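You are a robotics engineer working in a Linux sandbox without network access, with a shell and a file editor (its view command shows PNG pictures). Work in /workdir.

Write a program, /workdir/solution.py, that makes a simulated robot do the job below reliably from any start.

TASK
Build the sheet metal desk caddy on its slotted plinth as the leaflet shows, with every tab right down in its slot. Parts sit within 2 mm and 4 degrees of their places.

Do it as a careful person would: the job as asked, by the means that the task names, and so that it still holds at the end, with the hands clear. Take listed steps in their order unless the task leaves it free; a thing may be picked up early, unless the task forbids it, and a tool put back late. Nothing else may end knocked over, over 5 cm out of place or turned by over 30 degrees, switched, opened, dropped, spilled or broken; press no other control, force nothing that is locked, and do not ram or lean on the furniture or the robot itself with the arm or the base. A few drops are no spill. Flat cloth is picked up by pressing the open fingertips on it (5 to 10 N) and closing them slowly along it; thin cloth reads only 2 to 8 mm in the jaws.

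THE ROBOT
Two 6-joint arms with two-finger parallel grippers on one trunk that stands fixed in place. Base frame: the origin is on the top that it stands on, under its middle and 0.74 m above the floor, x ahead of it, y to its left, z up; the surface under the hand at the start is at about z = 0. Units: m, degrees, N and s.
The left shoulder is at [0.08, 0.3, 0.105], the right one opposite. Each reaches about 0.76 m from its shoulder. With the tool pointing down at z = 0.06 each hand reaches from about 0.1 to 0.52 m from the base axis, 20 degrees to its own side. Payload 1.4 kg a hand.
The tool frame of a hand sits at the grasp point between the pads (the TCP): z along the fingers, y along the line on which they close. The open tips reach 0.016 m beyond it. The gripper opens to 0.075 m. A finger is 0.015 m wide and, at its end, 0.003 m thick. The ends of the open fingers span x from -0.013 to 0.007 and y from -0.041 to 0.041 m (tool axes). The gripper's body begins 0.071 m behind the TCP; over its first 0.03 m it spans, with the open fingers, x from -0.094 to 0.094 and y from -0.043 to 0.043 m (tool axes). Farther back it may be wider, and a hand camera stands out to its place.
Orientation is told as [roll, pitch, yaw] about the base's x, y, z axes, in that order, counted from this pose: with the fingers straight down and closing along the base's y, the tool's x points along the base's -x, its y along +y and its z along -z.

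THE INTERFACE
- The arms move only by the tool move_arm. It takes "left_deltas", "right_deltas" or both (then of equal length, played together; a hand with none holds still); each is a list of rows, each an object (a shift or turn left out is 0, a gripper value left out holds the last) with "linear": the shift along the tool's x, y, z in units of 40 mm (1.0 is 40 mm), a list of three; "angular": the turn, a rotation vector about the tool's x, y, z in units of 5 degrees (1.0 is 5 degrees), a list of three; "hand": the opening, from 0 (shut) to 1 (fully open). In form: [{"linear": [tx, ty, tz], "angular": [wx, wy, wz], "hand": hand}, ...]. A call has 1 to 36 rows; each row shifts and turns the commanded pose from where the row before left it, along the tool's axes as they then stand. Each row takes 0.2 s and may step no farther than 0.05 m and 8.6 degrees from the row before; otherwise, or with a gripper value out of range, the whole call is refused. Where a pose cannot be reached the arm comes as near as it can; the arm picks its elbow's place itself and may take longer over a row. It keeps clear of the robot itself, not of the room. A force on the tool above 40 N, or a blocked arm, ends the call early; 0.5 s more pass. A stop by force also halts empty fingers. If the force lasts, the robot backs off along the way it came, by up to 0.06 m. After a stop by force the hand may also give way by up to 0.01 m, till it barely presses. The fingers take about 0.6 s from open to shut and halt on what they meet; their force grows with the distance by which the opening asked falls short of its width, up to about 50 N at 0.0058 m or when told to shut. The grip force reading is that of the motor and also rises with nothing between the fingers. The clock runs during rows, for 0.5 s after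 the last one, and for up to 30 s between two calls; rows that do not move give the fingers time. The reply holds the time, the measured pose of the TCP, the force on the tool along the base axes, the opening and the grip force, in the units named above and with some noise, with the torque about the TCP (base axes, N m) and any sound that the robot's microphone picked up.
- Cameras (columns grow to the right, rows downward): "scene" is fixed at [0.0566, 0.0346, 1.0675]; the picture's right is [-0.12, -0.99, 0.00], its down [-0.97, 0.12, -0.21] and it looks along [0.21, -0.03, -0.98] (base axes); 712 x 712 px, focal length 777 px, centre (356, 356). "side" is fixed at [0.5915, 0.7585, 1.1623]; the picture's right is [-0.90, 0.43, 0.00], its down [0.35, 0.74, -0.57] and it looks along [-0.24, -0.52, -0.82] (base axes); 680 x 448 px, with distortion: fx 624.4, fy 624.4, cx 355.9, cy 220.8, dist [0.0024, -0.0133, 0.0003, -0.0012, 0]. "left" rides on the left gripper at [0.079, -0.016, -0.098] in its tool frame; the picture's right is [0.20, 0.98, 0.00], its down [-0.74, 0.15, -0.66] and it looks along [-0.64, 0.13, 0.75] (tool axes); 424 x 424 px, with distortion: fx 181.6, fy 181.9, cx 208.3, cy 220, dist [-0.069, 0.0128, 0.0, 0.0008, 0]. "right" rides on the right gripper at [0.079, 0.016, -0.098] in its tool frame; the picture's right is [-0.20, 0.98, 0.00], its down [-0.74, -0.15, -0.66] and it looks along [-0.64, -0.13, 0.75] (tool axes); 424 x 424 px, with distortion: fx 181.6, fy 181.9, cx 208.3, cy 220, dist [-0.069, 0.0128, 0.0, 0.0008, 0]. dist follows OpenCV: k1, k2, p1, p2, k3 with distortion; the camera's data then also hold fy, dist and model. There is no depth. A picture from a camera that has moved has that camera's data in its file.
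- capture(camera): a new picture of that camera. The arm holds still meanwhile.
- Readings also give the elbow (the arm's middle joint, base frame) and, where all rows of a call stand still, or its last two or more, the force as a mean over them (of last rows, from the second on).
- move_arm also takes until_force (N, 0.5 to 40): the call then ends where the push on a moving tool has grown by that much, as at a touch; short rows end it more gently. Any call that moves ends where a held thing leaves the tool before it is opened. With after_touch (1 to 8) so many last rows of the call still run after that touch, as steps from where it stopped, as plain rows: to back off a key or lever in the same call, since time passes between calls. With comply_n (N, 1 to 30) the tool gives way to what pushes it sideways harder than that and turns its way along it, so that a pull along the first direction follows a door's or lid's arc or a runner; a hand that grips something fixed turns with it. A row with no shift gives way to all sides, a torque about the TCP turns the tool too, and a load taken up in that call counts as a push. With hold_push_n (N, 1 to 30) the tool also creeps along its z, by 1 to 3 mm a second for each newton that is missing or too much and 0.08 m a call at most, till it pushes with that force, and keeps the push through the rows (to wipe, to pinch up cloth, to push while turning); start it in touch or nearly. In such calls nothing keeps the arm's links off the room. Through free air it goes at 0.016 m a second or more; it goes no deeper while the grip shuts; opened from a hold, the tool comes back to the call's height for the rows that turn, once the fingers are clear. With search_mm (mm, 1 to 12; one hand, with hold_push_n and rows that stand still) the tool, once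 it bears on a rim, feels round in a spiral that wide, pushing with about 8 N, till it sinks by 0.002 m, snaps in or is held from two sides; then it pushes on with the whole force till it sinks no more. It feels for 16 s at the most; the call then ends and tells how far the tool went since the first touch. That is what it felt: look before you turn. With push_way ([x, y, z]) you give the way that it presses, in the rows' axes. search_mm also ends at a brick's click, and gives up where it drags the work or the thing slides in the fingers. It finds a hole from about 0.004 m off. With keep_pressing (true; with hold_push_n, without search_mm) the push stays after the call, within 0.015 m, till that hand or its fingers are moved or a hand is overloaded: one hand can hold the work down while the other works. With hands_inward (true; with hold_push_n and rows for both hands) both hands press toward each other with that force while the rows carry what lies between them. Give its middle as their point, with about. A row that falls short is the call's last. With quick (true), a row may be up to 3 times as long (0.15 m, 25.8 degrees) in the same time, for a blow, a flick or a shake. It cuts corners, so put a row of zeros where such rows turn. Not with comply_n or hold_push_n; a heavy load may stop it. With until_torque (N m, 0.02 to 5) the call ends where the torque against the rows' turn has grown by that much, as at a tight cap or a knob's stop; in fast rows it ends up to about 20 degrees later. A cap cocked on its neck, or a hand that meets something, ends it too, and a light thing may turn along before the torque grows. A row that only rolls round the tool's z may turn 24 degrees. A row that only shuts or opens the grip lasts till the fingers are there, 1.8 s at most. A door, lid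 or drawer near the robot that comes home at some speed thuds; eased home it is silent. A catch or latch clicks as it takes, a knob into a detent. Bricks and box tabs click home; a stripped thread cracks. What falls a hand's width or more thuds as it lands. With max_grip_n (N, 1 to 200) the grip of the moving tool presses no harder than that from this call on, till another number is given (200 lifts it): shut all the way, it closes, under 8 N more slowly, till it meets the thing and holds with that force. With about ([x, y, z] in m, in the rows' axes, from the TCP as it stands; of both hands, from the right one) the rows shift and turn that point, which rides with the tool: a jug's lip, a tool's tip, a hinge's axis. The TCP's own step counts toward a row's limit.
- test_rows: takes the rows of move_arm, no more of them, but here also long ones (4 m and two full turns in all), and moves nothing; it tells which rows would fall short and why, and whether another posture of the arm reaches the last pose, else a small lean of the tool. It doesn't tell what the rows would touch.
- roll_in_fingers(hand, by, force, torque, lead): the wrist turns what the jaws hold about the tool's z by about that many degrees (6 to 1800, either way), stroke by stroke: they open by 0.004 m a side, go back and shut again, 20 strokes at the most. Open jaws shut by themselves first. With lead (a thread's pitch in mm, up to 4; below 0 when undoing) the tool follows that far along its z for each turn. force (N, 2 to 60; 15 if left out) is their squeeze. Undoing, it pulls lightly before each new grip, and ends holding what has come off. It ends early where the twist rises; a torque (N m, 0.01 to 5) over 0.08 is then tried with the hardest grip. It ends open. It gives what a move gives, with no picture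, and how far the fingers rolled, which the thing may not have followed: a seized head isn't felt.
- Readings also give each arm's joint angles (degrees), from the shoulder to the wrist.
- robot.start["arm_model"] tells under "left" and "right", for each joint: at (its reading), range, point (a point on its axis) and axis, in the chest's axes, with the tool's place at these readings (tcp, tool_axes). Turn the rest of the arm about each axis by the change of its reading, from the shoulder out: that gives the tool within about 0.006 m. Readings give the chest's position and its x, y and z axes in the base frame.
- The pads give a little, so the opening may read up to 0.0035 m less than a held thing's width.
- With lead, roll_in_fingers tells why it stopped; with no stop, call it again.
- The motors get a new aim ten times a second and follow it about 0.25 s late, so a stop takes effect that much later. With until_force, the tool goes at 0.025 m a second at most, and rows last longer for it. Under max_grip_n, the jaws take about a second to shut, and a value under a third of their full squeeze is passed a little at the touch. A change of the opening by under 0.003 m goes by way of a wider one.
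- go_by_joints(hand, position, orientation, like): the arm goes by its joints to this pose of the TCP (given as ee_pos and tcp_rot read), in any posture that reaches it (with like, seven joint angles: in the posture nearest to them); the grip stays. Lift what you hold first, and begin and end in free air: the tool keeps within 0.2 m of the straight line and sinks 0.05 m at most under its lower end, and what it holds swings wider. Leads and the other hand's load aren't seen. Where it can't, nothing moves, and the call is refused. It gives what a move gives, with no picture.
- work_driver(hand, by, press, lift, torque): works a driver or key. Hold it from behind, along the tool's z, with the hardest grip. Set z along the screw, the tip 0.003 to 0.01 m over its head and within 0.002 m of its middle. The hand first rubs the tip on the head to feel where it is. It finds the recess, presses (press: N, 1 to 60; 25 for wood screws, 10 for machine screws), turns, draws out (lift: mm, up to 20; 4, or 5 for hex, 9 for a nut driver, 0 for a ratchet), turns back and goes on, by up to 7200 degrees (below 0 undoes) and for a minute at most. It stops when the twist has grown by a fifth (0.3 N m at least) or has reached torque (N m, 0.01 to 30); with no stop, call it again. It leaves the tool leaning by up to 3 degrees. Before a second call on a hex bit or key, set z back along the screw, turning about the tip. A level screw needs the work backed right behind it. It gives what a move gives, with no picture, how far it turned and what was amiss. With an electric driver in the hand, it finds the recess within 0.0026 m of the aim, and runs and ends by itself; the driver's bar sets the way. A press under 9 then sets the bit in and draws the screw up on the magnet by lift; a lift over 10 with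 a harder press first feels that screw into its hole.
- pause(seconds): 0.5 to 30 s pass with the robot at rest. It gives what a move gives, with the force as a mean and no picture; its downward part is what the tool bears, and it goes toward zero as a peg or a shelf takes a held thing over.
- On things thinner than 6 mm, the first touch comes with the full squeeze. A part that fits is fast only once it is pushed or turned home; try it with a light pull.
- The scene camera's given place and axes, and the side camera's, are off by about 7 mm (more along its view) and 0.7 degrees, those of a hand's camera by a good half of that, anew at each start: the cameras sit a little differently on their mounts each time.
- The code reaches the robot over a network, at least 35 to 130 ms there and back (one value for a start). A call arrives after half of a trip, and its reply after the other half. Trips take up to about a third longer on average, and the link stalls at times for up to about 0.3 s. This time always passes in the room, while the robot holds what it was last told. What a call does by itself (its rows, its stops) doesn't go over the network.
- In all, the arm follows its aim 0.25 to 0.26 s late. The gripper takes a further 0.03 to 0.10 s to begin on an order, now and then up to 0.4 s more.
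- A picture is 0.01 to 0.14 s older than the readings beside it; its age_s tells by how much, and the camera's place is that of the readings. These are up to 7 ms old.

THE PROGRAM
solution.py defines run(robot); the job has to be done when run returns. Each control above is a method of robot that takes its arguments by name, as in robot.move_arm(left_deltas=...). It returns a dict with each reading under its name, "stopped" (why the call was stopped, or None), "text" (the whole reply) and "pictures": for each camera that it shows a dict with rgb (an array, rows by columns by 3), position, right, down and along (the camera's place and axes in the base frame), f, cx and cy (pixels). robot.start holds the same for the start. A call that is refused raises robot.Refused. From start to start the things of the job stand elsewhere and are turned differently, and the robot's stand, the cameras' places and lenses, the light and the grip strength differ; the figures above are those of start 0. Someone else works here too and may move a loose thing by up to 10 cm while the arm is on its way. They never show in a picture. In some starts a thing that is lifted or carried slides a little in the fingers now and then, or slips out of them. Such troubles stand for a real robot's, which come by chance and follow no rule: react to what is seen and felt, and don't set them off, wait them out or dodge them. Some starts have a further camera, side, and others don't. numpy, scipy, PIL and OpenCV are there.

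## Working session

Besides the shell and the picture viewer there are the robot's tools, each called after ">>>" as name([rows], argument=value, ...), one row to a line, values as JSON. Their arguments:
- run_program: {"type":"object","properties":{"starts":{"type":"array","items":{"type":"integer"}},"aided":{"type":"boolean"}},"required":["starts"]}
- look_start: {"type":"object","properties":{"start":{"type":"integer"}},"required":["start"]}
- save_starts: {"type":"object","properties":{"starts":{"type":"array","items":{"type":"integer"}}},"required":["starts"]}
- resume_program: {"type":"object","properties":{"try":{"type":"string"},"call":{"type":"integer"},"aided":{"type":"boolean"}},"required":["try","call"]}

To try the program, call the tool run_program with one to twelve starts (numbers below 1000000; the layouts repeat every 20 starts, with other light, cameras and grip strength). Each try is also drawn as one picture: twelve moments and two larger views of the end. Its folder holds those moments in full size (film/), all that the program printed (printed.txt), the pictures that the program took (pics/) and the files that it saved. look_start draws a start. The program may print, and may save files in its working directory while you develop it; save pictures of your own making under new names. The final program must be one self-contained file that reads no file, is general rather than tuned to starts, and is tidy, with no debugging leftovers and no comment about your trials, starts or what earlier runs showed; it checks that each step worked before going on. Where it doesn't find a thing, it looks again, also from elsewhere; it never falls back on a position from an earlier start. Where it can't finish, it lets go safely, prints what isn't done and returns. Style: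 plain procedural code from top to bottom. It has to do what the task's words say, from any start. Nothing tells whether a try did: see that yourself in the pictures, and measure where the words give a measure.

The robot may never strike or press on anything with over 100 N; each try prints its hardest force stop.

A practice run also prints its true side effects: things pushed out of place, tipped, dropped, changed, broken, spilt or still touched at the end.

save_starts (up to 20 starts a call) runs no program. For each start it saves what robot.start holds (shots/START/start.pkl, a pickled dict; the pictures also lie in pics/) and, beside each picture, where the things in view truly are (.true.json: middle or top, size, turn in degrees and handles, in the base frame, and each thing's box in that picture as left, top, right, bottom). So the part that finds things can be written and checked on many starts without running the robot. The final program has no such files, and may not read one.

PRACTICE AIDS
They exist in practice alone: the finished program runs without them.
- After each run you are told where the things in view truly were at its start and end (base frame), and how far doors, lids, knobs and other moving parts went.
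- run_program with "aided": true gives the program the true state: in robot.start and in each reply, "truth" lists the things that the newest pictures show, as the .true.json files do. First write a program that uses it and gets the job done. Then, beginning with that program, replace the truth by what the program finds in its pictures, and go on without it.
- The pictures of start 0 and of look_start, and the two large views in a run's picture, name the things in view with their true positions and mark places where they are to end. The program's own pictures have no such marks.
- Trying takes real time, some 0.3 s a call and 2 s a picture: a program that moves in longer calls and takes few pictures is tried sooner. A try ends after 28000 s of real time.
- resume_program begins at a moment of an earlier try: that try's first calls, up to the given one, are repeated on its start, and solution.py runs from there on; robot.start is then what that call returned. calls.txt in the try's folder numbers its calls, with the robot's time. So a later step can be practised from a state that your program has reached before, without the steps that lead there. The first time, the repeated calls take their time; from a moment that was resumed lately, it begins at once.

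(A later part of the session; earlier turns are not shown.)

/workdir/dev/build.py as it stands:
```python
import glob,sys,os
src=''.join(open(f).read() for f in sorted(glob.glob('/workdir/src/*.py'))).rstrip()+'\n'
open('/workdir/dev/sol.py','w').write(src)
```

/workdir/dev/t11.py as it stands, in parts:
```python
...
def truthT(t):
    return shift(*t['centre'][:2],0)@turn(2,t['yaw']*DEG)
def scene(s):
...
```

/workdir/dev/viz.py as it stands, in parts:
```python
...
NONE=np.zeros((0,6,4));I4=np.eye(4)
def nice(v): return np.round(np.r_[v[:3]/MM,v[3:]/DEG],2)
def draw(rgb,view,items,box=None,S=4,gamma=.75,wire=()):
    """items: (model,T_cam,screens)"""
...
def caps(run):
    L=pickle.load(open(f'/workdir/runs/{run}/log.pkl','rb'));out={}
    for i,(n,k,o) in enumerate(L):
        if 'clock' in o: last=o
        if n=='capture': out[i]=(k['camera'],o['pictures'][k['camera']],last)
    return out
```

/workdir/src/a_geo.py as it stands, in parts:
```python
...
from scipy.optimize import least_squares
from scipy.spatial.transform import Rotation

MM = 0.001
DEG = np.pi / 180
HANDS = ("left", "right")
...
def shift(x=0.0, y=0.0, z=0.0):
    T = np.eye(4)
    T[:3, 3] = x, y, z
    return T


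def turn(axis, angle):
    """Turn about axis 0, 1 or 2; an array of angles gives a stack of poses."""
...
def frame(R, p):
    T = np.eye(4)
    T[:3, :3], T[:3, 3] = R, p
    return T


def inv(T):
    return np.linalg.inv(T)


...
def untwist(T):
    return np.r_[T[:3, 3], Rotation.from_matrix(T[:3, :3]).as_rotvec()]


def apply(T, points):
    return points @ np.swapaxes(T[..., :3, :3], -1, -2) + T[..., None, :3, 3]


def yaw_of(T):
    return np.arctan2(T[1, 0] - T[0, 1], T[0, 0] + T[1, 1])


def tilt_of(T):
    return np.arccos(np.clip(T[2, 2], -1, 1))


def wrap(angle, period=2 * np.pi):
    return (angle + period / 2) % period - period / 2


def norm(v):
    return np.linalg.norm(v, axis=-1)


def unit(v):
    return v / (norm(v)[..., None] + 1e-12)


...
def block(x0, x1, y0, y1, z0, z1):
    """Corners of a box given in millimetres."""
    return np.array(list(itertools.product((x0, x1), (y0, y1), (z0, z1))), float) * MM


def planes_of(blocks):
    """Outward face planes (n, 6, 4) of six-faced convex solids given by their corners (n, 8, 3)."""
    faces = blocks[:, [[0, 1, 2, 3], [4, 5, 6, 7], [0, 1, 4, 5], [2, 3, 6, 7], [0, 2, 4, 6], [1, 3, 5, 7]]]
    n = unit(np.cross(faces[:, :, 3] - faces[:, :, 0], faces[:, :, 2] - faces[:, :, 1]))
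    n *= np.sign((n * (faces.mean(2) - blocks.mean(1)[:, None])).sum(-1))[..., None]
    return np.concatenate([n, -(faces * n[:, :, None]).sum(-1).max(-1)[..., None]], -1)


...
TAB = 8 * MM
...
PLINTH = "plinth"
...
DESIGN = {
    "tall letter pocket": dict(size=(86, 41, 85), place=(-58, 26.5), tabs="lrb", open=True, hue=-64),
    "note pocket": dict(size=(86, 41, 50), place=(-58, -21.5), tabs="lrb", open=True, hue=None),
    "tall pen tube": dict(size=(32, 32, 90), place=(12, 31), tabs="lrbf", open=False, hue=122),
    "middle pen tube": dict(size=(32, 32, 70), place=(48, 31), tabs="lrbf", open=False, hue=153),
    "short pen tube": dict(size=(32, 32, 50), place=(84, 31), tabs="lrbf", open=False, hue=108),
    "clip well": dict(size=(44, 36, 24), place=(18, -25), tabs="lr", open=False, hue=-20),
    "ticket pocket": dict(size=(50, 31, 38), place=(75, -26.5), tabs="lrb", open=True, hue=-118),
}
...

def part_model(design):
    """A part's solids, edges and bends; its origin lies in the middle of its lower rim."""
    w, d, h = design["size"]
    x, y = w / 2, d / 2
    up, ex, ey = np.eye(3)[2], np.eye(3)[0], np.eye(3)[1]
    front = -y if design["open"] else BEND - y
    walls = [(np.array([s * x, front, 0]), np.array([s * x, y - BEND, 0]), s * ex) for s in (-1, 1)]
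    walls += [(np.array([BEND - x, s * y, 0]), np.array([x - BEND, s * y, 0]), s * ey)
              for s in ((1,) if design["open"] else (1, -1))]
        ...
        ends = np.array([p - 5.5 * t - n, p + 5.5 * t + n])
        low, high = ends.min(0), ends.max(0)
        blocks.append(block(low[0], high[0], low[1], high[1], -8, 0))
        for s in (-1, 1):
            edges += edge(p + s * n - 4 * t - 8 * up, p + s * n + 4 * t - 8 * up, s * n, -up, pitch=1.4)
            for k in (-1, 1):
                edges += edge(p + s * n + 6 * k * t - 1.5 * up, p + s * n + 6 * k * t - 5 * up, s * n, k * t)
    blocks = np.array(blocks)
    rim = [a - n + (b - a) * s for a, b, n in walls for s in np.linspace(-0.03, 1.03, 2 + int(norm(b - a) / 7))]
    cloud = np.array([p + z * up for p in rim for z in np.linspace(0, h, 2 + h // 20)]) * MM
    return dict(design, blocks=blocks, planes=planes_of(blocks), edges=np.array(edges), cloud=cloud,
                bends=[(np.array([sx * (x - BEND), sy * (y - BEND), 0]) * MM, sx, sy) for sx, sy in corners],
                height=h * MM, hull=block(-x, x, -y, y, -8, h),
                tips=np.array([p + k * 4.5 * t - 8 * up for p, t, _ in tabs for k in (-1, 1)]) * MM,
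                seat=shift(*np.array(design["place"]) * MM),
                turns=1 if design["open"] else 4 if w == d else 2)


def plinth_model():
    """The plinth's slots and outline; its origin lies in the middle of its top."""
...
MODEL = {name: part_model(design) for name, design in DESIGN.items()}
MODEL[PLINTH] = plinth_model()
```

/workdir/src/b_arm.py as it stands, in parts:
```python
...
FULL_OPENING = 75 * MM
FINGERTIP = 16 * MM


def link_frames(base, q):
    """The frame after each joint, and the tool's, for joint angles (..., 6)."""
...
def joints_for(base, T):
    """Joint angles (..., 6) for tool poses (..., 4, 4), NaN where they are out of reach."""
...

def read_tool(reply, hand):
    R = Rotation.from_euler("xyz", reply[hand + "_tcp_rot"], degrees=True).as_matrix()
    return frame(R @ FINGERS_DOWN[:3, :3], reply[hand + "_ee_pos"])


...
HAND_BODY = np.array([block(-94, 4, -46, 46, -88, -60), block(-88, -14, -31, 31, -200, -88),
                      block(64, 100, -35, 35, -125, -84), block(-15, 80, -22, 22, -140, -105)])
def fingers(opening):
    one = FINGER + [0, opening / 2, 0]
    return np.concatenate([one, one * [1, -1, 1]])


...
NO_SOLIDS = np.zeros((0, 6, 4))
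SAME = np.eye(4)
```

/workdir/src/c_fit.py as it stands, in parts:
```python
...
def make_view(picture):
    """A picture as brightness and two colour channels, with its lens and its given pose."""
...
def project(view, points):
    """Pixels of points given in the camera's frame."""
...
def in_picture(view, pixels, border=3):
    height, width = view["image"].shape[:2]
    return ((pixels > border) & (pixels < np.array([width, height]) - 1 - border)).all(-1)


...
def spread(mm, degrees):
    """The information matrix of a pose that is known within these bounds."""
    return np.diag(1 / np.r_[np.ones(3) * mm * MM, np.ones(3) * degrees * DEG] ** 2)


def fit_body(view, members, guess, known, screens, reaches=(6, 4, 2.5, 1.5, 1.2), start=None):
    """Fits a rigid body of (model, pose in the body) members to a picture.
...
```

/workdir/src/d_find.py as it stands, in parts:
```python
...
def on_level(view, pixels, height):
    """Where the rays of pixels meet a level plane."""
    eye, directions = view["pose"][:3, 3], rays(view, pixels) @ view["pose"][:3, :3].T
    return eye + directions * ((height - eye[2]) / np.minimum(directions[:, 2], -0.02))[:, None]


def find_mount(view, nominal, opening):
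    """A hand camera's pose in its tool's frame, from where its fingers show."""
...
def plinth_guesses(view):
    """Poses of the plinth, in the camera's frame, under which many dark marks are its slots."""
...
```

View /workdir/shots/0/pics/000_side.png

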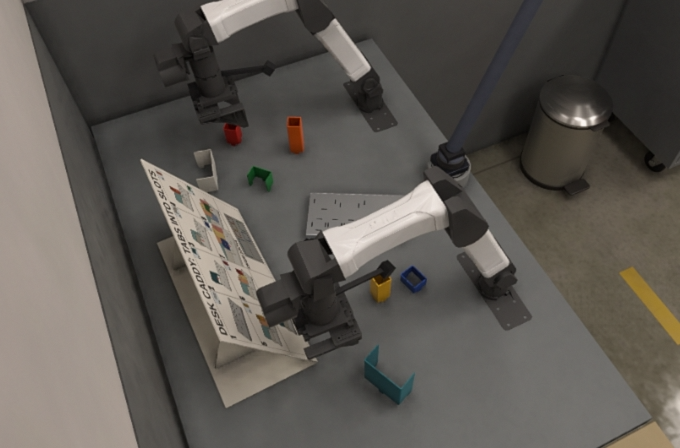

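```bash
cd /workdir && python - <<'E'
p='src/a_geo.py';s=open(p).read()
for a,b in (("hue=-64","hue=-63"),("hue=122","hue=124"),("hue=153","hue=151"),("hue=108","hue=110"),("hue=-20","hue=-23"),("hue=-118","hue=-117")):
    s=s.replace(a,b)
s=s.replace("from scipy.spatial.transform","from scipy.spatial import ConvexHull\nfrom scipy.spatial.transform")
s=s.replace('''def part_model(design):''','''def resting_poses(blocks, turns):
    """The ways in which a part can lie on a level top at z = 0, the upright one first."""
    volumes = np.ptp(blocks, axis=1).prod(1)
    middle = volumes @ blocks.mean(1) / volumes.sum()
    faces = ConvexHull(blocks.reshape(-1, 3)).equations
    poses = []
    for *normal, offset in faces[np.argsort(faces[:, 2])]:
        normal = np.array(normal)
        foot = middle - normal * (normal @ middle + offset)
        inside = faces[faces[:, :3] @ normal < 0.9999] @ np.r_[foot, 1]
        alike = turn(2, np.arange(turns) * 2 * np.pi / turns)[:, :3, :3] @ normal
        if inside.max() < -0.02 * MM and all((alike @ -T[2, :3]).max() < 0.98 for T in poses):
            R = Rotation.align_vectors([[0, 0, -1]], [normal])[0].as_matrix()
            poses.append(frame(R, np.r_[-(R @ middle)[:2] * (len(poses) > 0), -offset]))
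    return poses


def part_model(design):''')
s=s.replace('''    return dict(design, blocks''','''    turns = 1 if design["open"] else 4 if w == d else 2
    return dict(design, blocks''').replace('''                turns=1 if design["open"] else 4 if w == d else 2)''','''                turns=turns, rests=resting_poses(blocks, turns))''')
s=s.replace('''MODEL[PLINTH] = plinth_model()
''','''MODEL[PLINTH] = plinth_model()

# The leaflet leans back from its lower edge, whose middle is its origin; its stand lies behind it.
LEAFLET_FACE = turn(1, 28 * DEG)
LEAFLET = np.array([apply(LEAFLET_FACE, block(0, 8, -212, 212, 0, 302)), block(0, 195, -175, 175, 0, 6),
                    block(100, 195, -175, 175, 0, 185)])
''')
open(p,'w').write(s)
p='src/b_arm.py';s=open(p).read()
s=s.replace('''def read_tool(''','''def arm_balls(base, q):
    """Centres (..., n, 3) and radii of balls that cover an arm from its shoulder to its wrist."""
    frames = link_frames(base, q)
    spots = [(0, (0, 0, -0.04), 0.06), (1, (0, 0, 0), 0.055), (1, (0, 0, 0.066), 0.045), (1, (0, 0, 0.132), 0.045),
             (1, (0, 0, 0.198), 0.045), (2, (0, 0, 0), 0.055), (2, (0.04, 0, 0.055), 0.05), (2, (0.11, 0, 0.06), 0.045),
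             (2, (0.18, 0, 0.06), 0.045), (3, (0, 0, 0), 0.055), (3, (0.074, 0, 0), 0.05), (3, (0.074, 0, 0.06), 0.048)]
    return (np.stack([frames[i][..., :3, :] @ [*p, 1] for i, p, _ in spots], -2), np.array([r for _, _, r in spots]))


def read_tool(''')
open(p,'w').write(s)
E
cat >> src/d_find.py <<'E'
def find_plinth(view):
    """The bare plinth's fit in a picture, or None."""
    fits = [fit_body(view, [(MODEL[PLINTH], SAME)], guess, spread(10, 3), NO_SOLIDS, (2, 1.5, 1.2))
            for guess in plinth_guesses(view)]
    fits = [fit for fit in fits if fit["count"] >= 70 and tilt_of(view["pose"] @ fit["pose"]) < 15 * DEG]
    return max(fits, key=lambda fit: fit["count"], default=None)


def paint_map(view, hue):
    """How much each pixel shows of the paint of that hue; no hue stands for the pale cream one."""
    image = cv2.GaussianBlur(view["image"], (0, 0), 0.7)
    tint = (image[..., 1] + 1j * image[..., 2]) / (image[..., 0] + 15)
    if hue is None:
        warmth = (tint * np.exp(-143j * DEG)).real
        vivid = cv2.dilate((np.abs(tint) > 0.11).astype(np.uint8), np.ones((5, 5), np.uint8))
        lit = np.clip(image[..., 0] / np.median(image[..., 0]) * 3 - 1.3, 0, 1)
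        return (np.clip((warmth - 0.006) / 0.022, 0, 1) * lit * (1 - vivid)).astype(np.float32)
    tint = tint * np.exp(-1j * hue * DEG)
    return np.clip((tint.real - 2 * np.abs(tint.imag) - 0.04) / 0.14, 0, 1).astype(np.float32)


def shade(view, solids, balls=()):
    """The pixels that these solids (corners) and balls (centre and radius) cover."""
    mask = np.zeros(view["image"].shape[:2], np.uint8)
    to_camera = inv(view["pose"])
    steps = np.linspace(0, 1, 5)[:, None, None, None]
    outlines = [(c[:, None] + steps * (c - c[:, None])).reshape(-1, 3) for c in solids]
    outlines += [ball[:3] + ball[3] * unit(np.array(list(itertools.product((-1, 0, 1), repeat=3)), float))
                 for ball in balls]
    for outline in outlines:
        points = apply(to_camera, outline)
        points = points[points[:, 2] > 0.25 * norm(points)]
        if len(points) > 2:
            cv2.fillConvexPoly(mask, cv2.convexHull(project(view, points).round().astype(np.int32)), 1)
    return cv2.dilate(mask, np.ones((5, 5), np.uint8)) > 0


def find_leaflet(view, hidden):
    """The pose of the large cream sheet, or None."""
    luma = view["image"][..., 0]
    cream = (cv2.blur(paint_map(view, None), (5, 5)) > 0.6) & (luma > 0.9 * np.median(luma))
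    votes = np.where(hidden, 0, cv2.morphologyEx(cream.astype(np.float32), cv2.MORPH_CLOSE, np.ones((15, 15))) - 0.45)
    votes = cv2.blur(votes, (5, 5))
    across, up = np.meshgrid(np.linspace(-0.205, 0.205, 21), np.linspace(0.005, 0.295, 15))
    sheet = apply(LEAFLET_FACE, np.c_[0 * up.ravel(), across.ravel(), up.ravel()])
    best = np.array([0.5, 0.0, 0.0])
    for step, counts in (((0.02, 0.03, 10 * DEG), (11, 14, 3)), ((0.004, 0.005, 1.5 * DEG), (5, 6, 5))):
        trials = best + np.array(list(itertools.product(*(range(-n, n + 1) for n in counts)))) * step
        poses = turn(2, trials[:, 2])
        poses[:, :2, 3] = trials[:, :2]
        pixels = project(view, apply(inv(view["pose"]) @ poses, sheet)).astype(np.float32)
        scores = cv2.remap(votes, pixels, None, cv2.INTER_LINEAR).mean(1)
        best = trials[scores.argmax()]
    return poses[scores.argmax()] if scores.max() > 0.05 else None


def match_outline(view, model, paint, shown, spot, rests, yaws):
    """The resting pose near a spot whose outline covers the paint best, and how well it does."""
    eye = view["pose"][:3, 3]
    ahead = unit(spot + [0, 0, model["height"] / 2] - eye)
    right = unit(np.cross(ahead, [0.01, 1, 0]))
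    axes, focus, half = np.c_[right, np.cross(ahead, right), ahead], norm(spot - eye) / (1.8 * MM), 56
    grid = np.dstack([*(np.meshgrid(*[np.arange(-half, half + 1) / focus] * 2)), np.ones((2 * half + 1,) * 2)])
    pixels = project(view, grid @ axes.T @ view["pose"][:3, :3]).astype(np.float32)
    paint, shown = (cv2.GaussianBlur(cv2.remap(m, pixels, None, cv2.INTER_LINEAR), (0, 0), 0.7) for m in (paint, shown))
    best = (0.0, None)
    for rest, yaw in itertools.product(rests, yaws):
        pose = shift(*spot) @ turn(2, yaw) @ rest
        corners = (apply(pose, model["blocks"]) - eye) @ axes
        corners = corners[..., :2] / np.maximum(corners[..., 2:], 0.02) * focus
        low = np.floor(corners.min((0, 1))) - 5
        size = np.ceil(corners.max((0, 1)) - low).astype(int) + 6
        if size.max() > 2 * half:
            continue
        outline = np.zeros(2 * size[::-1], np.uint8)
        for corner in ((corners - low) * 32 + 8).astype(np.int32):
            cv2.fillConvexPoly(outline, cv2.convexHull(corner), 1, shift=4)
        outline = cv2.GaussianBlur(cv2.resize(outline.astype(np.float32), size, interpolation=cv2.INTER_AREA), (0, 0), 0.9)
        around = cv2.dilate((outline > 0.2).astype(np.float32), np.ones((7, 7), np.uint8))
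        due = 0.8 * cv2.matchTemplate(shown, outline ** 2, cv2.TM_CCORR) + 0.2 * (outline ** 2).sum()
        found = np.maximum(cv2.matchTemplate(paint ** 2, around, cv2.TM_CCORR), 0.1 * due)
        _, score, _, place = cv2.minMaxLoc(cv2.matchTemplate(paint, outline, cv2.TM_CCORR) / np.sqrt(due * found))
        if score > best[0]:
            ray = axes @ np.r_[(np.array(place) - half - low) / focus, 1]
            best = (score, rest, yaw, np.r_[(eye + ray * ((ahead * norm(spot + [0, 0, model["height"] / 2] - eye))[2]
                                                          / min(ray[2], -0.05)))[:2], spot[2]])
    return best


def resting(pose, mm, degrees, height_mm, tilt_degrees):
    """The information matrix of a thing at rest whose place, turn, height and tilt are known so well."""
    R = np.kron(np.eye(2), pose[:3, :3])
    return R.T @ spread(np.array([mm, mm, height_mm]), np.array([tilt_degrees, tilt_degrees, degrees])) @ R


def hue_fits(view, name, T):
    """Whether the paint on a part at pose T (camera's frame) is nearer to its own than to the others'."""
    if DESIGN[name]["hue"] is None:
        return True
    pixels = project(view, apply(T, MODEL[name]["cloud"]))
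    columns, rows = pixels[in_picture(view, pixels)].round().astype(int).T
    tint = view["image"][rows, columns, 1] + 1j * view["image"][rows, columns, 2]
    tint = tint[np.abs(wrap(np.angle(tint) - DESIGN[name]["hue"] * DEG)) < 35 * DEG].sum()
    misses = {other: abs(wrap(np.angle(tint) - design["hue"] * DEG)) for other, design in DESIGN.items() if design["hue"]}
    return min(misses, key=misses.get) == name


def find_part(view, name, hidden, screens, rests, level=0.0):
    """Looks all over a picture for a part that rests in one of these ways; gives its fit or None."""
    model, eye = MODEL[name], view["pose"][:3, 3]
    shown = 1 - hidden.astype(np.float32)
    paint = paint_map(view, model["hue"]) * shown
    count, labels, stats, centres = cv2.connectedComponentsWithStats(
        cv2.dilate((paint > 0.45).astype(np.uint8), np.ones((3, 3), np.uint8)))
    spots = on_level(view, centres, level + model["height"] / 2)
    distance = norm(spots - eye)
    areas = stats[:, 4] * (distance / view["focus"][0] / MM) ** 2
    likely = [i for i in np.argsort(np.abs(np.log(areas / 2000))) if i and 250 < areas[i] < 25000 and stats[i, 4] > 30
              and -0.1 < spots[i, 0] < 0.72 and abs(spots[i, 1]) < 0.68 and eye[2] > 0.45 * distance[i]]
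    fits = []
    for i in likely[:5]:
        score, *match = match_outline(view, model, paint, shown, np.r_[spots[i, :2], level], rests,
                                      np.arange(0, 360 / (model["turns"] if len(rests) == 1 else 1), 12) * DEG)
        if score < 0.6:
            continue
        rest, yaw, spot = match
        score, *match = match_outline(view, model, paint, shown, spot, [rest], yaw + np.arange(-9, 10, 3) * DEG)
        if score < 0.7:
            continue
        pose = shift(*match[2]) @ turn(2, match[1]) @ rest
        fit = fit_body(view, [(model, SAME)], inv(view["pose"]) @ pose, resting(pose, 6, 6, 3, 1), screens,
                       (3, 2, 1.5, 1.2))
        if hue_fits(view, name, fit["pose"]):
            fits.append(dict(fit, score=score, rest=rest))
    return max(fits, key=lambda fit: fit["score"] + fit["share"], default=None)


E
cat > dev/t13.py <<'E'
from t11 import *
import time
BASE={'left':np.array([.06,.3,.105]),'right':np.array([.06,-.3,.105])}
for n in DESIGN: print(n,[np.round(T[2,:],3) for T in MODEL[n]['rests']])
ims=[]
for s in range(20):
    d,v,tr=scene(s);sol=[];balls=[]
    for h in HANDS:
        T=read_tool(d,h);q=joints_for(BASE[h],T);c,r=arm_balls(BASE[h],q);balls+=list(np.c_[c,r]);sol+=list(apply(T,np.concatenate([fingers(.075),HAND_BODY])))
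    hid=shade(v,sol,balls);t0=time.time()
    L=find_leaflet(v,hid);Lt=truthT(tr['leaflet'])@turn(2,np.pi/2)@shift(-.0965)
    print(s,'leaflet',nice(untwist(inv(Lt)@L))[[0,1,5]],'%.2fs'%(time.time()-t0))
    hid|=shade(v,apply(L,LEAFLET))
    for n in DESIGN:
        t0=time.time();f=find_part(v,n,hid,NONE,MODEL[n]['rests'][:1])
        if f is None: print('   ',n,None);continue
        W=v['pose']@f['pose'];e=untwist(inv(truthT(tr[n])@shift(z=TAB))@W) if n in tr else np.ones(6)
        ey=wrap(yaw_of(W)-tr[n]['yaw']*DEG,2*np.pi/MODEL[n]['turns'])/DEG if n in tr else 99
        if norm(e[:3])>.008 or abs(ey)>5 or f['score']<.85 or f['share']<.6: print('   ',n,'%.2f %.2f %d'%(f['score'],f['share'],f['count']),nice(e)[:3],round(ey),'%.2fs'%(time.time()-t0))
    if s<6:
        im=d['pictures']['scene']['rgb'][...,::-1].copy();im[hid,2]=200;ims.append(cv2.resize(im,(480,480),interpolation=cv2.INTER_AREA))
sheet(ims,3)
E
python dev/t13.py
```

```text
tall letter pocket [array([0.   , 0.   , 1.   , 0.008]), array([0.  , 1.  , 0.  , 0.02]), array([-1.   ,  0.   ,  0.   ,  0.043]), array([-0.  , -1.  ,  0.  ,  0.02]), array([1.   , 0.   , 0.   , 0.043]), array([-0.   ,  0.   , -1.   ,  0.085])]
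note pocket [array([0.   , 0.   , 1.   , 0.008]), array([0.  , 1.  , 0.  , 0.02]), array([-1.   ,  0.   ,  0.   ,  0.043]), array([-0.  , -1.  ,  0.  ,  0.02]), array([1.   , 0.   , 0.   , 0.043]), array([-0.  ,  0.  , -1.  ,  0.05])]
tall pen tube [array([0.   , 0.   , 1.   , 0.008]), array([1.   , 0.   , 0.   , 0.016]), array([-0.  ,  0.  , -1.  ,  0.09])]
middle pen tube [array([0.   , 0.   , 1.   , 0.008]), array([1.   , 0.   , 0.   , 0.016]), array([-0.  ,  0.  , -1.  ,  0.07])]
short pen tube [array([0.   , 0.   , 1.   , 0.008]), array([1.   , 0.   , 0.   , 0.016]), array([-0.  ,  0.  , -1.  ,  0.05])]
clip well [array([0.   , 0.   , 1.   , 0.008]), array([-0.   , -0.539,  0.842,  0.01 ]), array([-0.   , -1.   ,  0.   ,  0.018]), array([-1.   ,  0.   ,  0.   ,  0.022]), array([-0.   ,  0.   , -1.   ,  0.024])]
ticket pocket [array([0.   , 0.   , 1.   , 0.008]), array([0.   , 1.   , 0.   , 0.016]), array([-0.94 , -0.342, -0.   ,  0.028]), array([-1.   ,  0.   ,  0.   ,  0.025]), array([-0.   , -1.   ,  0.   ,  0.016]), array([1.   , 0.   , 0.   , 0.025]), array([ 0.94 , -0.342, -0.   ,  0.028]), array([-0.   ,  0.   , -1.   ,  0.038])]
0 leaflet [10.15 -4.49 -1.5 ] 0.62s
    tall letter pocket None
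1 leaflet [ 6.37 -6.43  2.  ] 0.52s
    note pocket 0.82 0.62 191 [227.77 217.81  -0.11] 59 0.90s
    tall pen tube None
2 leaflet [12.5  2.   0. ] 0.61s
    tall pen tube None
    ticket pocket None
3 leaflet [ 5.95 -4.7  -1.  ] 0.55s
4 leaflet [ 6.37 -1.29 -0.5 ] 0.54s
    tall letter pocket 0.86 0.49 164 [-19.73  10.28  -0.34] 89 0.25s
    tall pen tube None
    short pen tube 0.79 0.73 146 [ 2.83 -2.3  -0.21] -1 0.09s
5 leaflet [13.41  1.1   2.  ] 0.51s
6 leaflet [10.39 -5.5   0.5 ] 0.41s
    clip well None
    ticket pocket None
7 leaflet [ 1.5  -0.66 -0.5 ] 0.36s
    note pocket 0.79 0.63 191 [ 0.06 -0.36  1.31] -1 0.58s
8 leaflet [8.45 0.07 1.  ] 0.38s
    note pocket 0.87 0.63 198 [-341.92   76.31   -0.04] -160 0.59s
    short pen tube None
9 leaflet [ 5.39 -5.41  0.5 ] 0.31s
    note pocket 0.72 0.60 179 [  56.72 -195.22   -1.07] -50 0.84s
    short pen tube 0.85 0.49 98 [-0.99  0.95  0.05] 0 0.15s
10 leaflet [ 5.41 -4.41  1.5 ] 0.50s
    short pen tube None
    ticket pocket None
11 leaflet [ 5.74 -7.69  0.5 ] 0.56s
12 leaflet [ 6.41 -2.86 -0.5 ] 0.54s
    tall letter pocket None
    tall pen tube None
13 leaflet [5.5 3.  0. ] 0.49s
    tall pen tube 0.79 0.61 148 [ 0.45 -0.52 -0.19] 3 0.15s
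14 leaflet [ 5.51 -1.59  1.  ] 0.54s
15 leaflet [ 7.24 -5.89 -0.5 ] 0.51s
    note pocket 0.75 0.64 214 [541.94 361.21   1.47] -162 1.00s
16 leaflet [ 9.62 -4.55  1.5 ] 0.50s
17 leaflet [ 8.57 -4.54  1.  ] 0.40s
    ticket pocket None
18 leaflet [ 7.46  1.45 -0.5 ] 0.57s
    short pen tube None
19 leaflet [10.45  0.   -0.5 ] 0.48s
```

View /workdir/v/a.png

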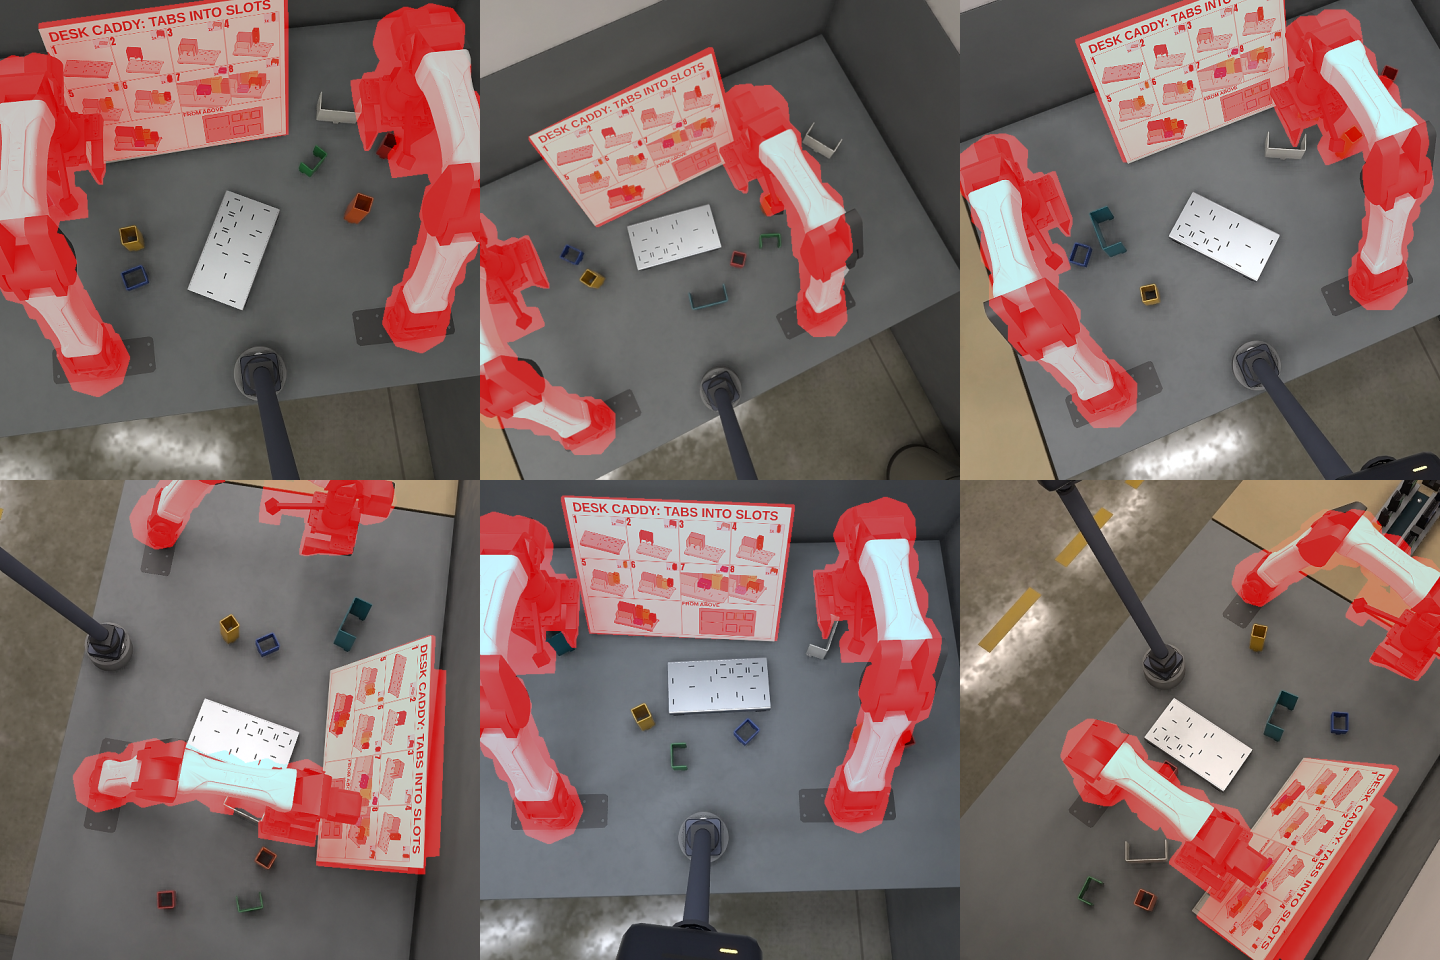

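```bash
cd /workdir && cat > dev/t14.py <<'E'
from t11 import *
import time
BASE={'left':np.array([.06,.3,.105]),'right':np.array([.06,-.3,.105])}
ims=[]
for s in range(20):
    d,v,tr=scene(s);sol=[];balls=[]
    for h in HANDS:
        T=read_tool(d,h);q=joints_for(BASE[h],T);c,r=arm_balls(BASE[h],q);balls+=list(np.c_[c,r]);sol+=list(apply(T,np.concatenate([fingers(.075),HAND_BODY])))
    hid=shade(v,sol,balls);t0=time.time()
    L=truthT(tr['leaflet'])@turn(2,np.pi/2)@shift(-.0965+.007)
    hid|=shade(v,apply(L,LEAFLET))
    n='note pocket'
    f=find_part(v,n,hid,NONE,MODEL[n]['rests'][:1])
    if f is None: print('   ',n,None);continue
    W=v['pose']@f['pose'];e=untwist(inv(truthT(tr[n])@shift(z=TAB))@W) if n in tr else np.ones(6)
    print(s,'%.2f %.2f %d'%(f['score'],f['share'],f['count']),nice(e))
    if norm(e[:3])>.01 or s in (7,):
        c=project(v,f['pose'][:3,3]).astype(int);box=[max(c[0]-50,0),max(c[1]-50,0),c[0]+50,c[1]+50]
        ims.append(draw(d['pictures']['scene']['rgb'],v,[(MODEL[n],f['pose'],NONE)],box,S=3))
sheet(ims,5)
E
python dev/t14.py
```

```text
0 0.98 0.89 263 [-3.11  0.55 -0.5  -0.83 -0.24 -1.03]
1 0.85 0.36 115 [-174.66  172.91    0.15   -1.27    0.38  150.06]
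2 0.99 0.94 282 [-0.47 -2.37 -1.24 -0.5   0.56 -0.35]
3 0.93 0.76 221 [-184.64  -10.9    -1.08   -2.95    0.    -70.32]
4 0.93 0.82 248 [ 0.86  1.37 -1.8  -0.   -0.1  -0.97]
5 0.95 0.95 293 [-0.17  0.37 -0.59 -0.19  0.36  0.16]
6 0.97 0.86 259 [-0.64 -1.08 -2.86  0.29  0.76  0.11]
7 0.79 0.63 191 [ 0.06 -0.36  1.31 -0.57  0.34 -0.66]
8 0.91 0.57 202 [-0.5   2.46  1.01 -0.43  1.01 -0.09]
9 0.74 0.56 193 [ 712.52 -331.65    0.66   -1.14   -0.25 -142.49]
10 0.98 0.99 349 [ 0.41 -0.2  -0.38  0.39 -0.42  0.13]
11 1.00 0.91 325 [ 1.25  0.38 -0.9   0.61  0.44 -0.66]
12 0.99 0.98 299 [-0.94 -0.04 -2.58  0.07 -0.32 -0.55]
13 0.96 0.84 258 [-0.88 -0.96  1.16  0.41  0.76  0.  ]
14 0.98 0.86 307 [ 0.39  0.4  -0.87  0.16 -0.67 -0.47]
15 0.75 0.64 214 [ 541.94  361.21    1.47    3.4     1.36 -162.14]
16 0.97 0.91 281 [ 0.38 -0.1  -1.99 -0.15 -0.31  0.17]
17 0.99 0.88 269 [ 0.18 -0.64 -1.17 -0.26  0.03 -0.23]
18 0.99 0.99 341 [ 1.66 -0.2  -0.12 -0.04 -0.26  0.45]
19 0.99 0.95 293 [-2.1  -0.68 -0.59 -0.33  0.01 -0.02]
```

View /workdir/v/a.png

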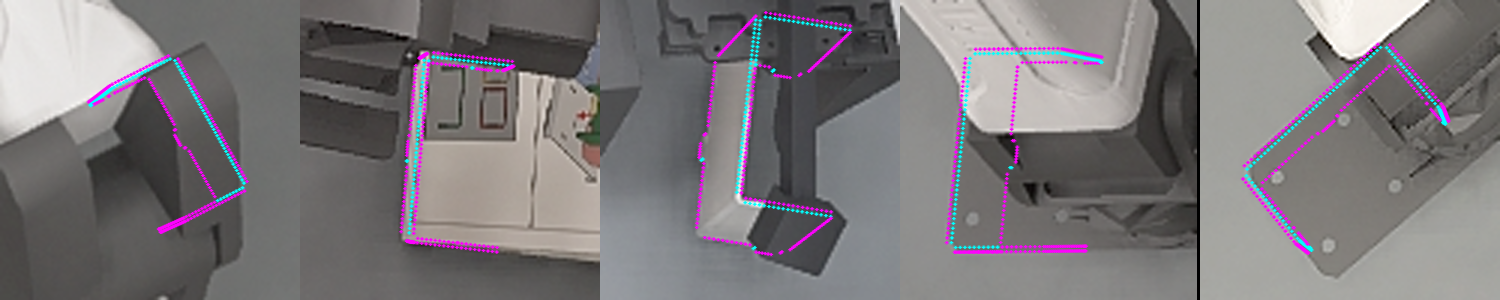

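```bash
cd /workdir && python - <<'E'
p='src/a_geo.py';s=open(p).read()
s=s.replace('''LEAFLET = np.array([apply(LEAFLET_FACE, block(0, 8, -212, 212, 0, 302)), block(0, 195, -175, 175, 0, 6),
                    block(100, 195, -175, 175, 0, 185)])''','''LEAFLET = np.array([apply(LEAFLET_FACE, block(-10, 10, -220, 220, 0, 308)), block(-20, 195, -220, 220, 0, 14),
                    block(100, 195, -175, 175, 0, 185)])''')
s=s.replace("np.linspace(-0.03, 1.03, 2 + int(norm(b - a) / 7))","np.linspace(-0.03, 1.03, 2 + int(norm(b - a) / 5))").replace("2 + h // 20","2 + h // 15")
s=s.replace("turns=turns, rests=","turns=turns, walls=walls, rests=")
open(p,'w').write(s)
p='src/b_arm.py';s=open(p).read()
s=s.replace("(2, (0, 0, 0), 0.055), (2, (0.04, 0, 0.055), 0.05)","(2, (0, 0, 0), 0.06), (2, (0.04, 0, 0.055), 0.055)")
s=s.replace("FINGERTIP = 16 * MM\n","""SHOULDER = {"left": np.array([0.06, 0.3, 0.105]), "right": np.array([0.06, -0.3, 0.105])}
# The arms' foot plates, and the scene camera's pole with its flange.
FITTINGS = np.array([block(15, 105, 190, 410, 0, 25), block(15, 105, -410, -190, 0, 25),
                     block(-60, 60, -60, 60, 0, 30), block(-45, 45, -45, 45, 0, 120), block(-28, 28, -28, 28, 0, 700)])
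""")
open(p,'w').write(s)
p='src/d_find.py';s=open(p).read()
old=s[s.index("def hue_fits("):s.index("def find_part(")]
new='''def looks_right(view, name, T, hidden):
    """Whether enough of a part at pose T (camera's frame) shows, and in its own paint."""
    points = apply(T, MODEL[name]["cloud"])
    pixels, heights = project(view, points), apply(view["pose"], points)[:, 2]
    columns, rows = np.clip(pixels.round().astype(int), 0, np.array(hidden.shape[::-1]) - 1).T
    shown = in_picture(view, pixels) & ~hidden[rows, columns]
    if shown.mean() < 0.45:
        return False
    image = view["image"]
    if DESIGN[name]["hue"] is None:
        top = shown & (heights > heights.max() - 3 * MM)
        around = image[max(rows.min() - 15, 0):rows.max() + 15, max(columns.min() - 15, 0):columns.max() + 15, 0]
        bright = cv2.dilate(image[..., 0], np.ones((3, 3), np.uint8))[rows[top], columns[top]]
        return top.sum() > 5 and np.percentile(bright, 30) > 1.25 * np.percentile(around, 40)
    tint = image[rows[shown], columns[shown], 1:] @ [1, 1j]
    tint = tint[np.abs(wrap(np.angle(tint) - DESIGN[name]["hue"] * DEG)) < 35 * DEG].sum()
    misses = {other: abs(wrap(np.angle(tint) - design["hue"] * DEG)) for other, design in DESIGN.items() if design["hue"]}
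    return min(misses, key=misses.get) == name


'''
s=s.replace(old,new).replace('hue_fits(view, name, fit["pose"])','fit["share"] > 0.45 and looks_right(view, name, fit["pose"], hidden)')
open(p,'w').write(s)
E
sed -i 's/hid|=shade(v,apply(L,LEAFLET))/hid|=shade(v,[*apply(L,LEAFLET),*FITTINGS])/' dev/t13.py; sed -i '/^for n in DESIGN: print/d; s/print(s,.leaflet.*/print(s)/' dev/t13.py; python dev/t13.py | tr '\n' '|' | sed 's/    / /g'
cat > dev/t15.py <<'E'
from viz import *
import time,collections
bad=[];S=collections.defaultdict(list)
for run in ('005_start0','005_start6','005_start9'):
    L=pickle.load(open(f'runs/{run}/log.pkl','rb'));st=L[0][2];s=int(run.split('start')[1])
    tr={t['name']:t for c in ('scene','left','right') for t in json.load(open(f'shots/{s}/pics/000_{c}.true.json'))['things']}
    tT=lambda t:shift(*t['centre'][:2],0)@turn(2,t['yaw']*DEG)
    X={}
    for h in HANDS:
        v=make_view(st['pictures'][h]);X[h]=find_mount(v,inv(read_tool(st,h))@v['pose'],.075)[0]
    for k,(i,(h,pic,last)) in enumerate(caps(run).items()):
        if k%3: continue
        v=make_view(pic);f=find_plinth(v)
        if f is None: continue
        P=tT(tr['slotted plinth'])@shift(z=.018);v['pose']=P@inv(f['pose'])
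        T=v['pose']@inv(X[h]);fin=apply(T,np.concatenate([fingers(.075),HAND_BODY[:1]]))
        hid=shade(v,[*apply(tT(tr['leaflet'])@turn(2,np.pi/2)@shift(-.09),LEAFLET),*FITTINGS,*fin])
        for n in DESIGN:
            Tt=tT(tr[n])@shift(z=TAB);px=project(v,apply(inv(v['pose'])@Tt,MODEL[n]['cloud']));ok=in_picture(v,px)
            vis=(~hid[px[ok,1].astype(int),px[ok,0].astype(int)]).sum()/len(px);dist=norm(Tt[:3,3]-v['pose'][:3,3])
            t0=time.time();f=find_part(v,n,hid,planes_of(apply(inv(v['pose']),fin)),MODEL[n]['rests'][:1]);dt=time.time()-t0
            if f is None:
                S['miss' if vis>.7 and dist<.5 else 'none'].append(dt)
                if vis>.7 and dist<.5: print(run,i,n,'missed vis %.2f d %.2f'%(vis,dist))
                continue
            W=v['pose']@f['pose'];e=(W-Tt)[:3,3];ey=wrap(yaw_of(W)-tr[n]['yaw']*DEG,2*np.pi/MODEL[n]['turns'])/DEG
            good=norm(e)<.012 and abs(ey)<8;S['good' if good else 'bad'].append(dt)
            if good: S['score'].append(f['score']);S['share'].append(f['share']);S['err'].append(norm(e)/MM)
            else: print(run,i,n,'%.2f %.2f %d'%(f['score'],f['share'],f['count']),(e/MM).round(),round(ey),'vis %.2f d %.2f'%(vis,dist))
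for k,v in S.items(): print(k,len(v),np.percentile(v,[0,10,50,90,100]))
E
python dev/t15.py
```

```text
0| tall letter pocket None|1| tall pen tube None|2| tall pen tube None| short pen tube None| ticket pocket None|3| note pocket None|4| tall letter pocket None| tall pen tube None| short pen tube None|5| short pen tube None|6| clip well None| ticket pocket None|7| note pocket None|8| note pocket None| short pen tube None|9| note pocket None| short pen tube None|10| short pen tube None| ticket pocket None|11| tall letter pocket None|12| tall letter pocket None| tall pen tube None|13| tall pen tube None|14| short pen tube None|15|16| tall pen tube None| ticket pocket None|17| ticket pocket None|18| tall pen tube None| short pen tube None|19| middle pen tube None|005_start0 12 note pocket missed vis 1.00 d 0.47
005_start0 12 short pen tube missed vis 1.00 d 0.45
005_start0 119 short pen tube missed vis 1.00 d 0.43
005_start0 126 middle pen tube 0.96 0.98 141 [ 4.  3. -2.] -8 vis 0.56 d 0.40
005_start6 26 note pocket missed vis 1.00 d 0.47
005_start6 26 short pen tube missed vis 1.00 d 0.43
005_start6 98 tall letter pocket missed vis 0.97 d 0.37
005_start9 105 middle pen tube 0.96 0.81 168 [ 1.  6. -1.] -9 vis 1.00 d 0.54
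005_start9 140 clip well missed vis 1.00 d 0.39
005_start9 154 middle pen tube 0.96 0.82 171 [ 4.  6. -4.] -11 vis 1.00 d 0.51
none 295 [0.007 0.009 0.014 0.213 0.753]
miss 7 [0.009 0.012 0.016 0.063 0.063]
good 157 [0.053 0.069 0.119 0.248 0.913]
score 157 [0.878 0.951 0.99  0.996 1.   ]
share 157 [0.739 0.867 0.953 0.992 1.   ]
err 157 [ 0.717  1.417  3.211  6.08  11.384]
bad 3 [0.069 0.075 0.102 0.108 0.109]
```

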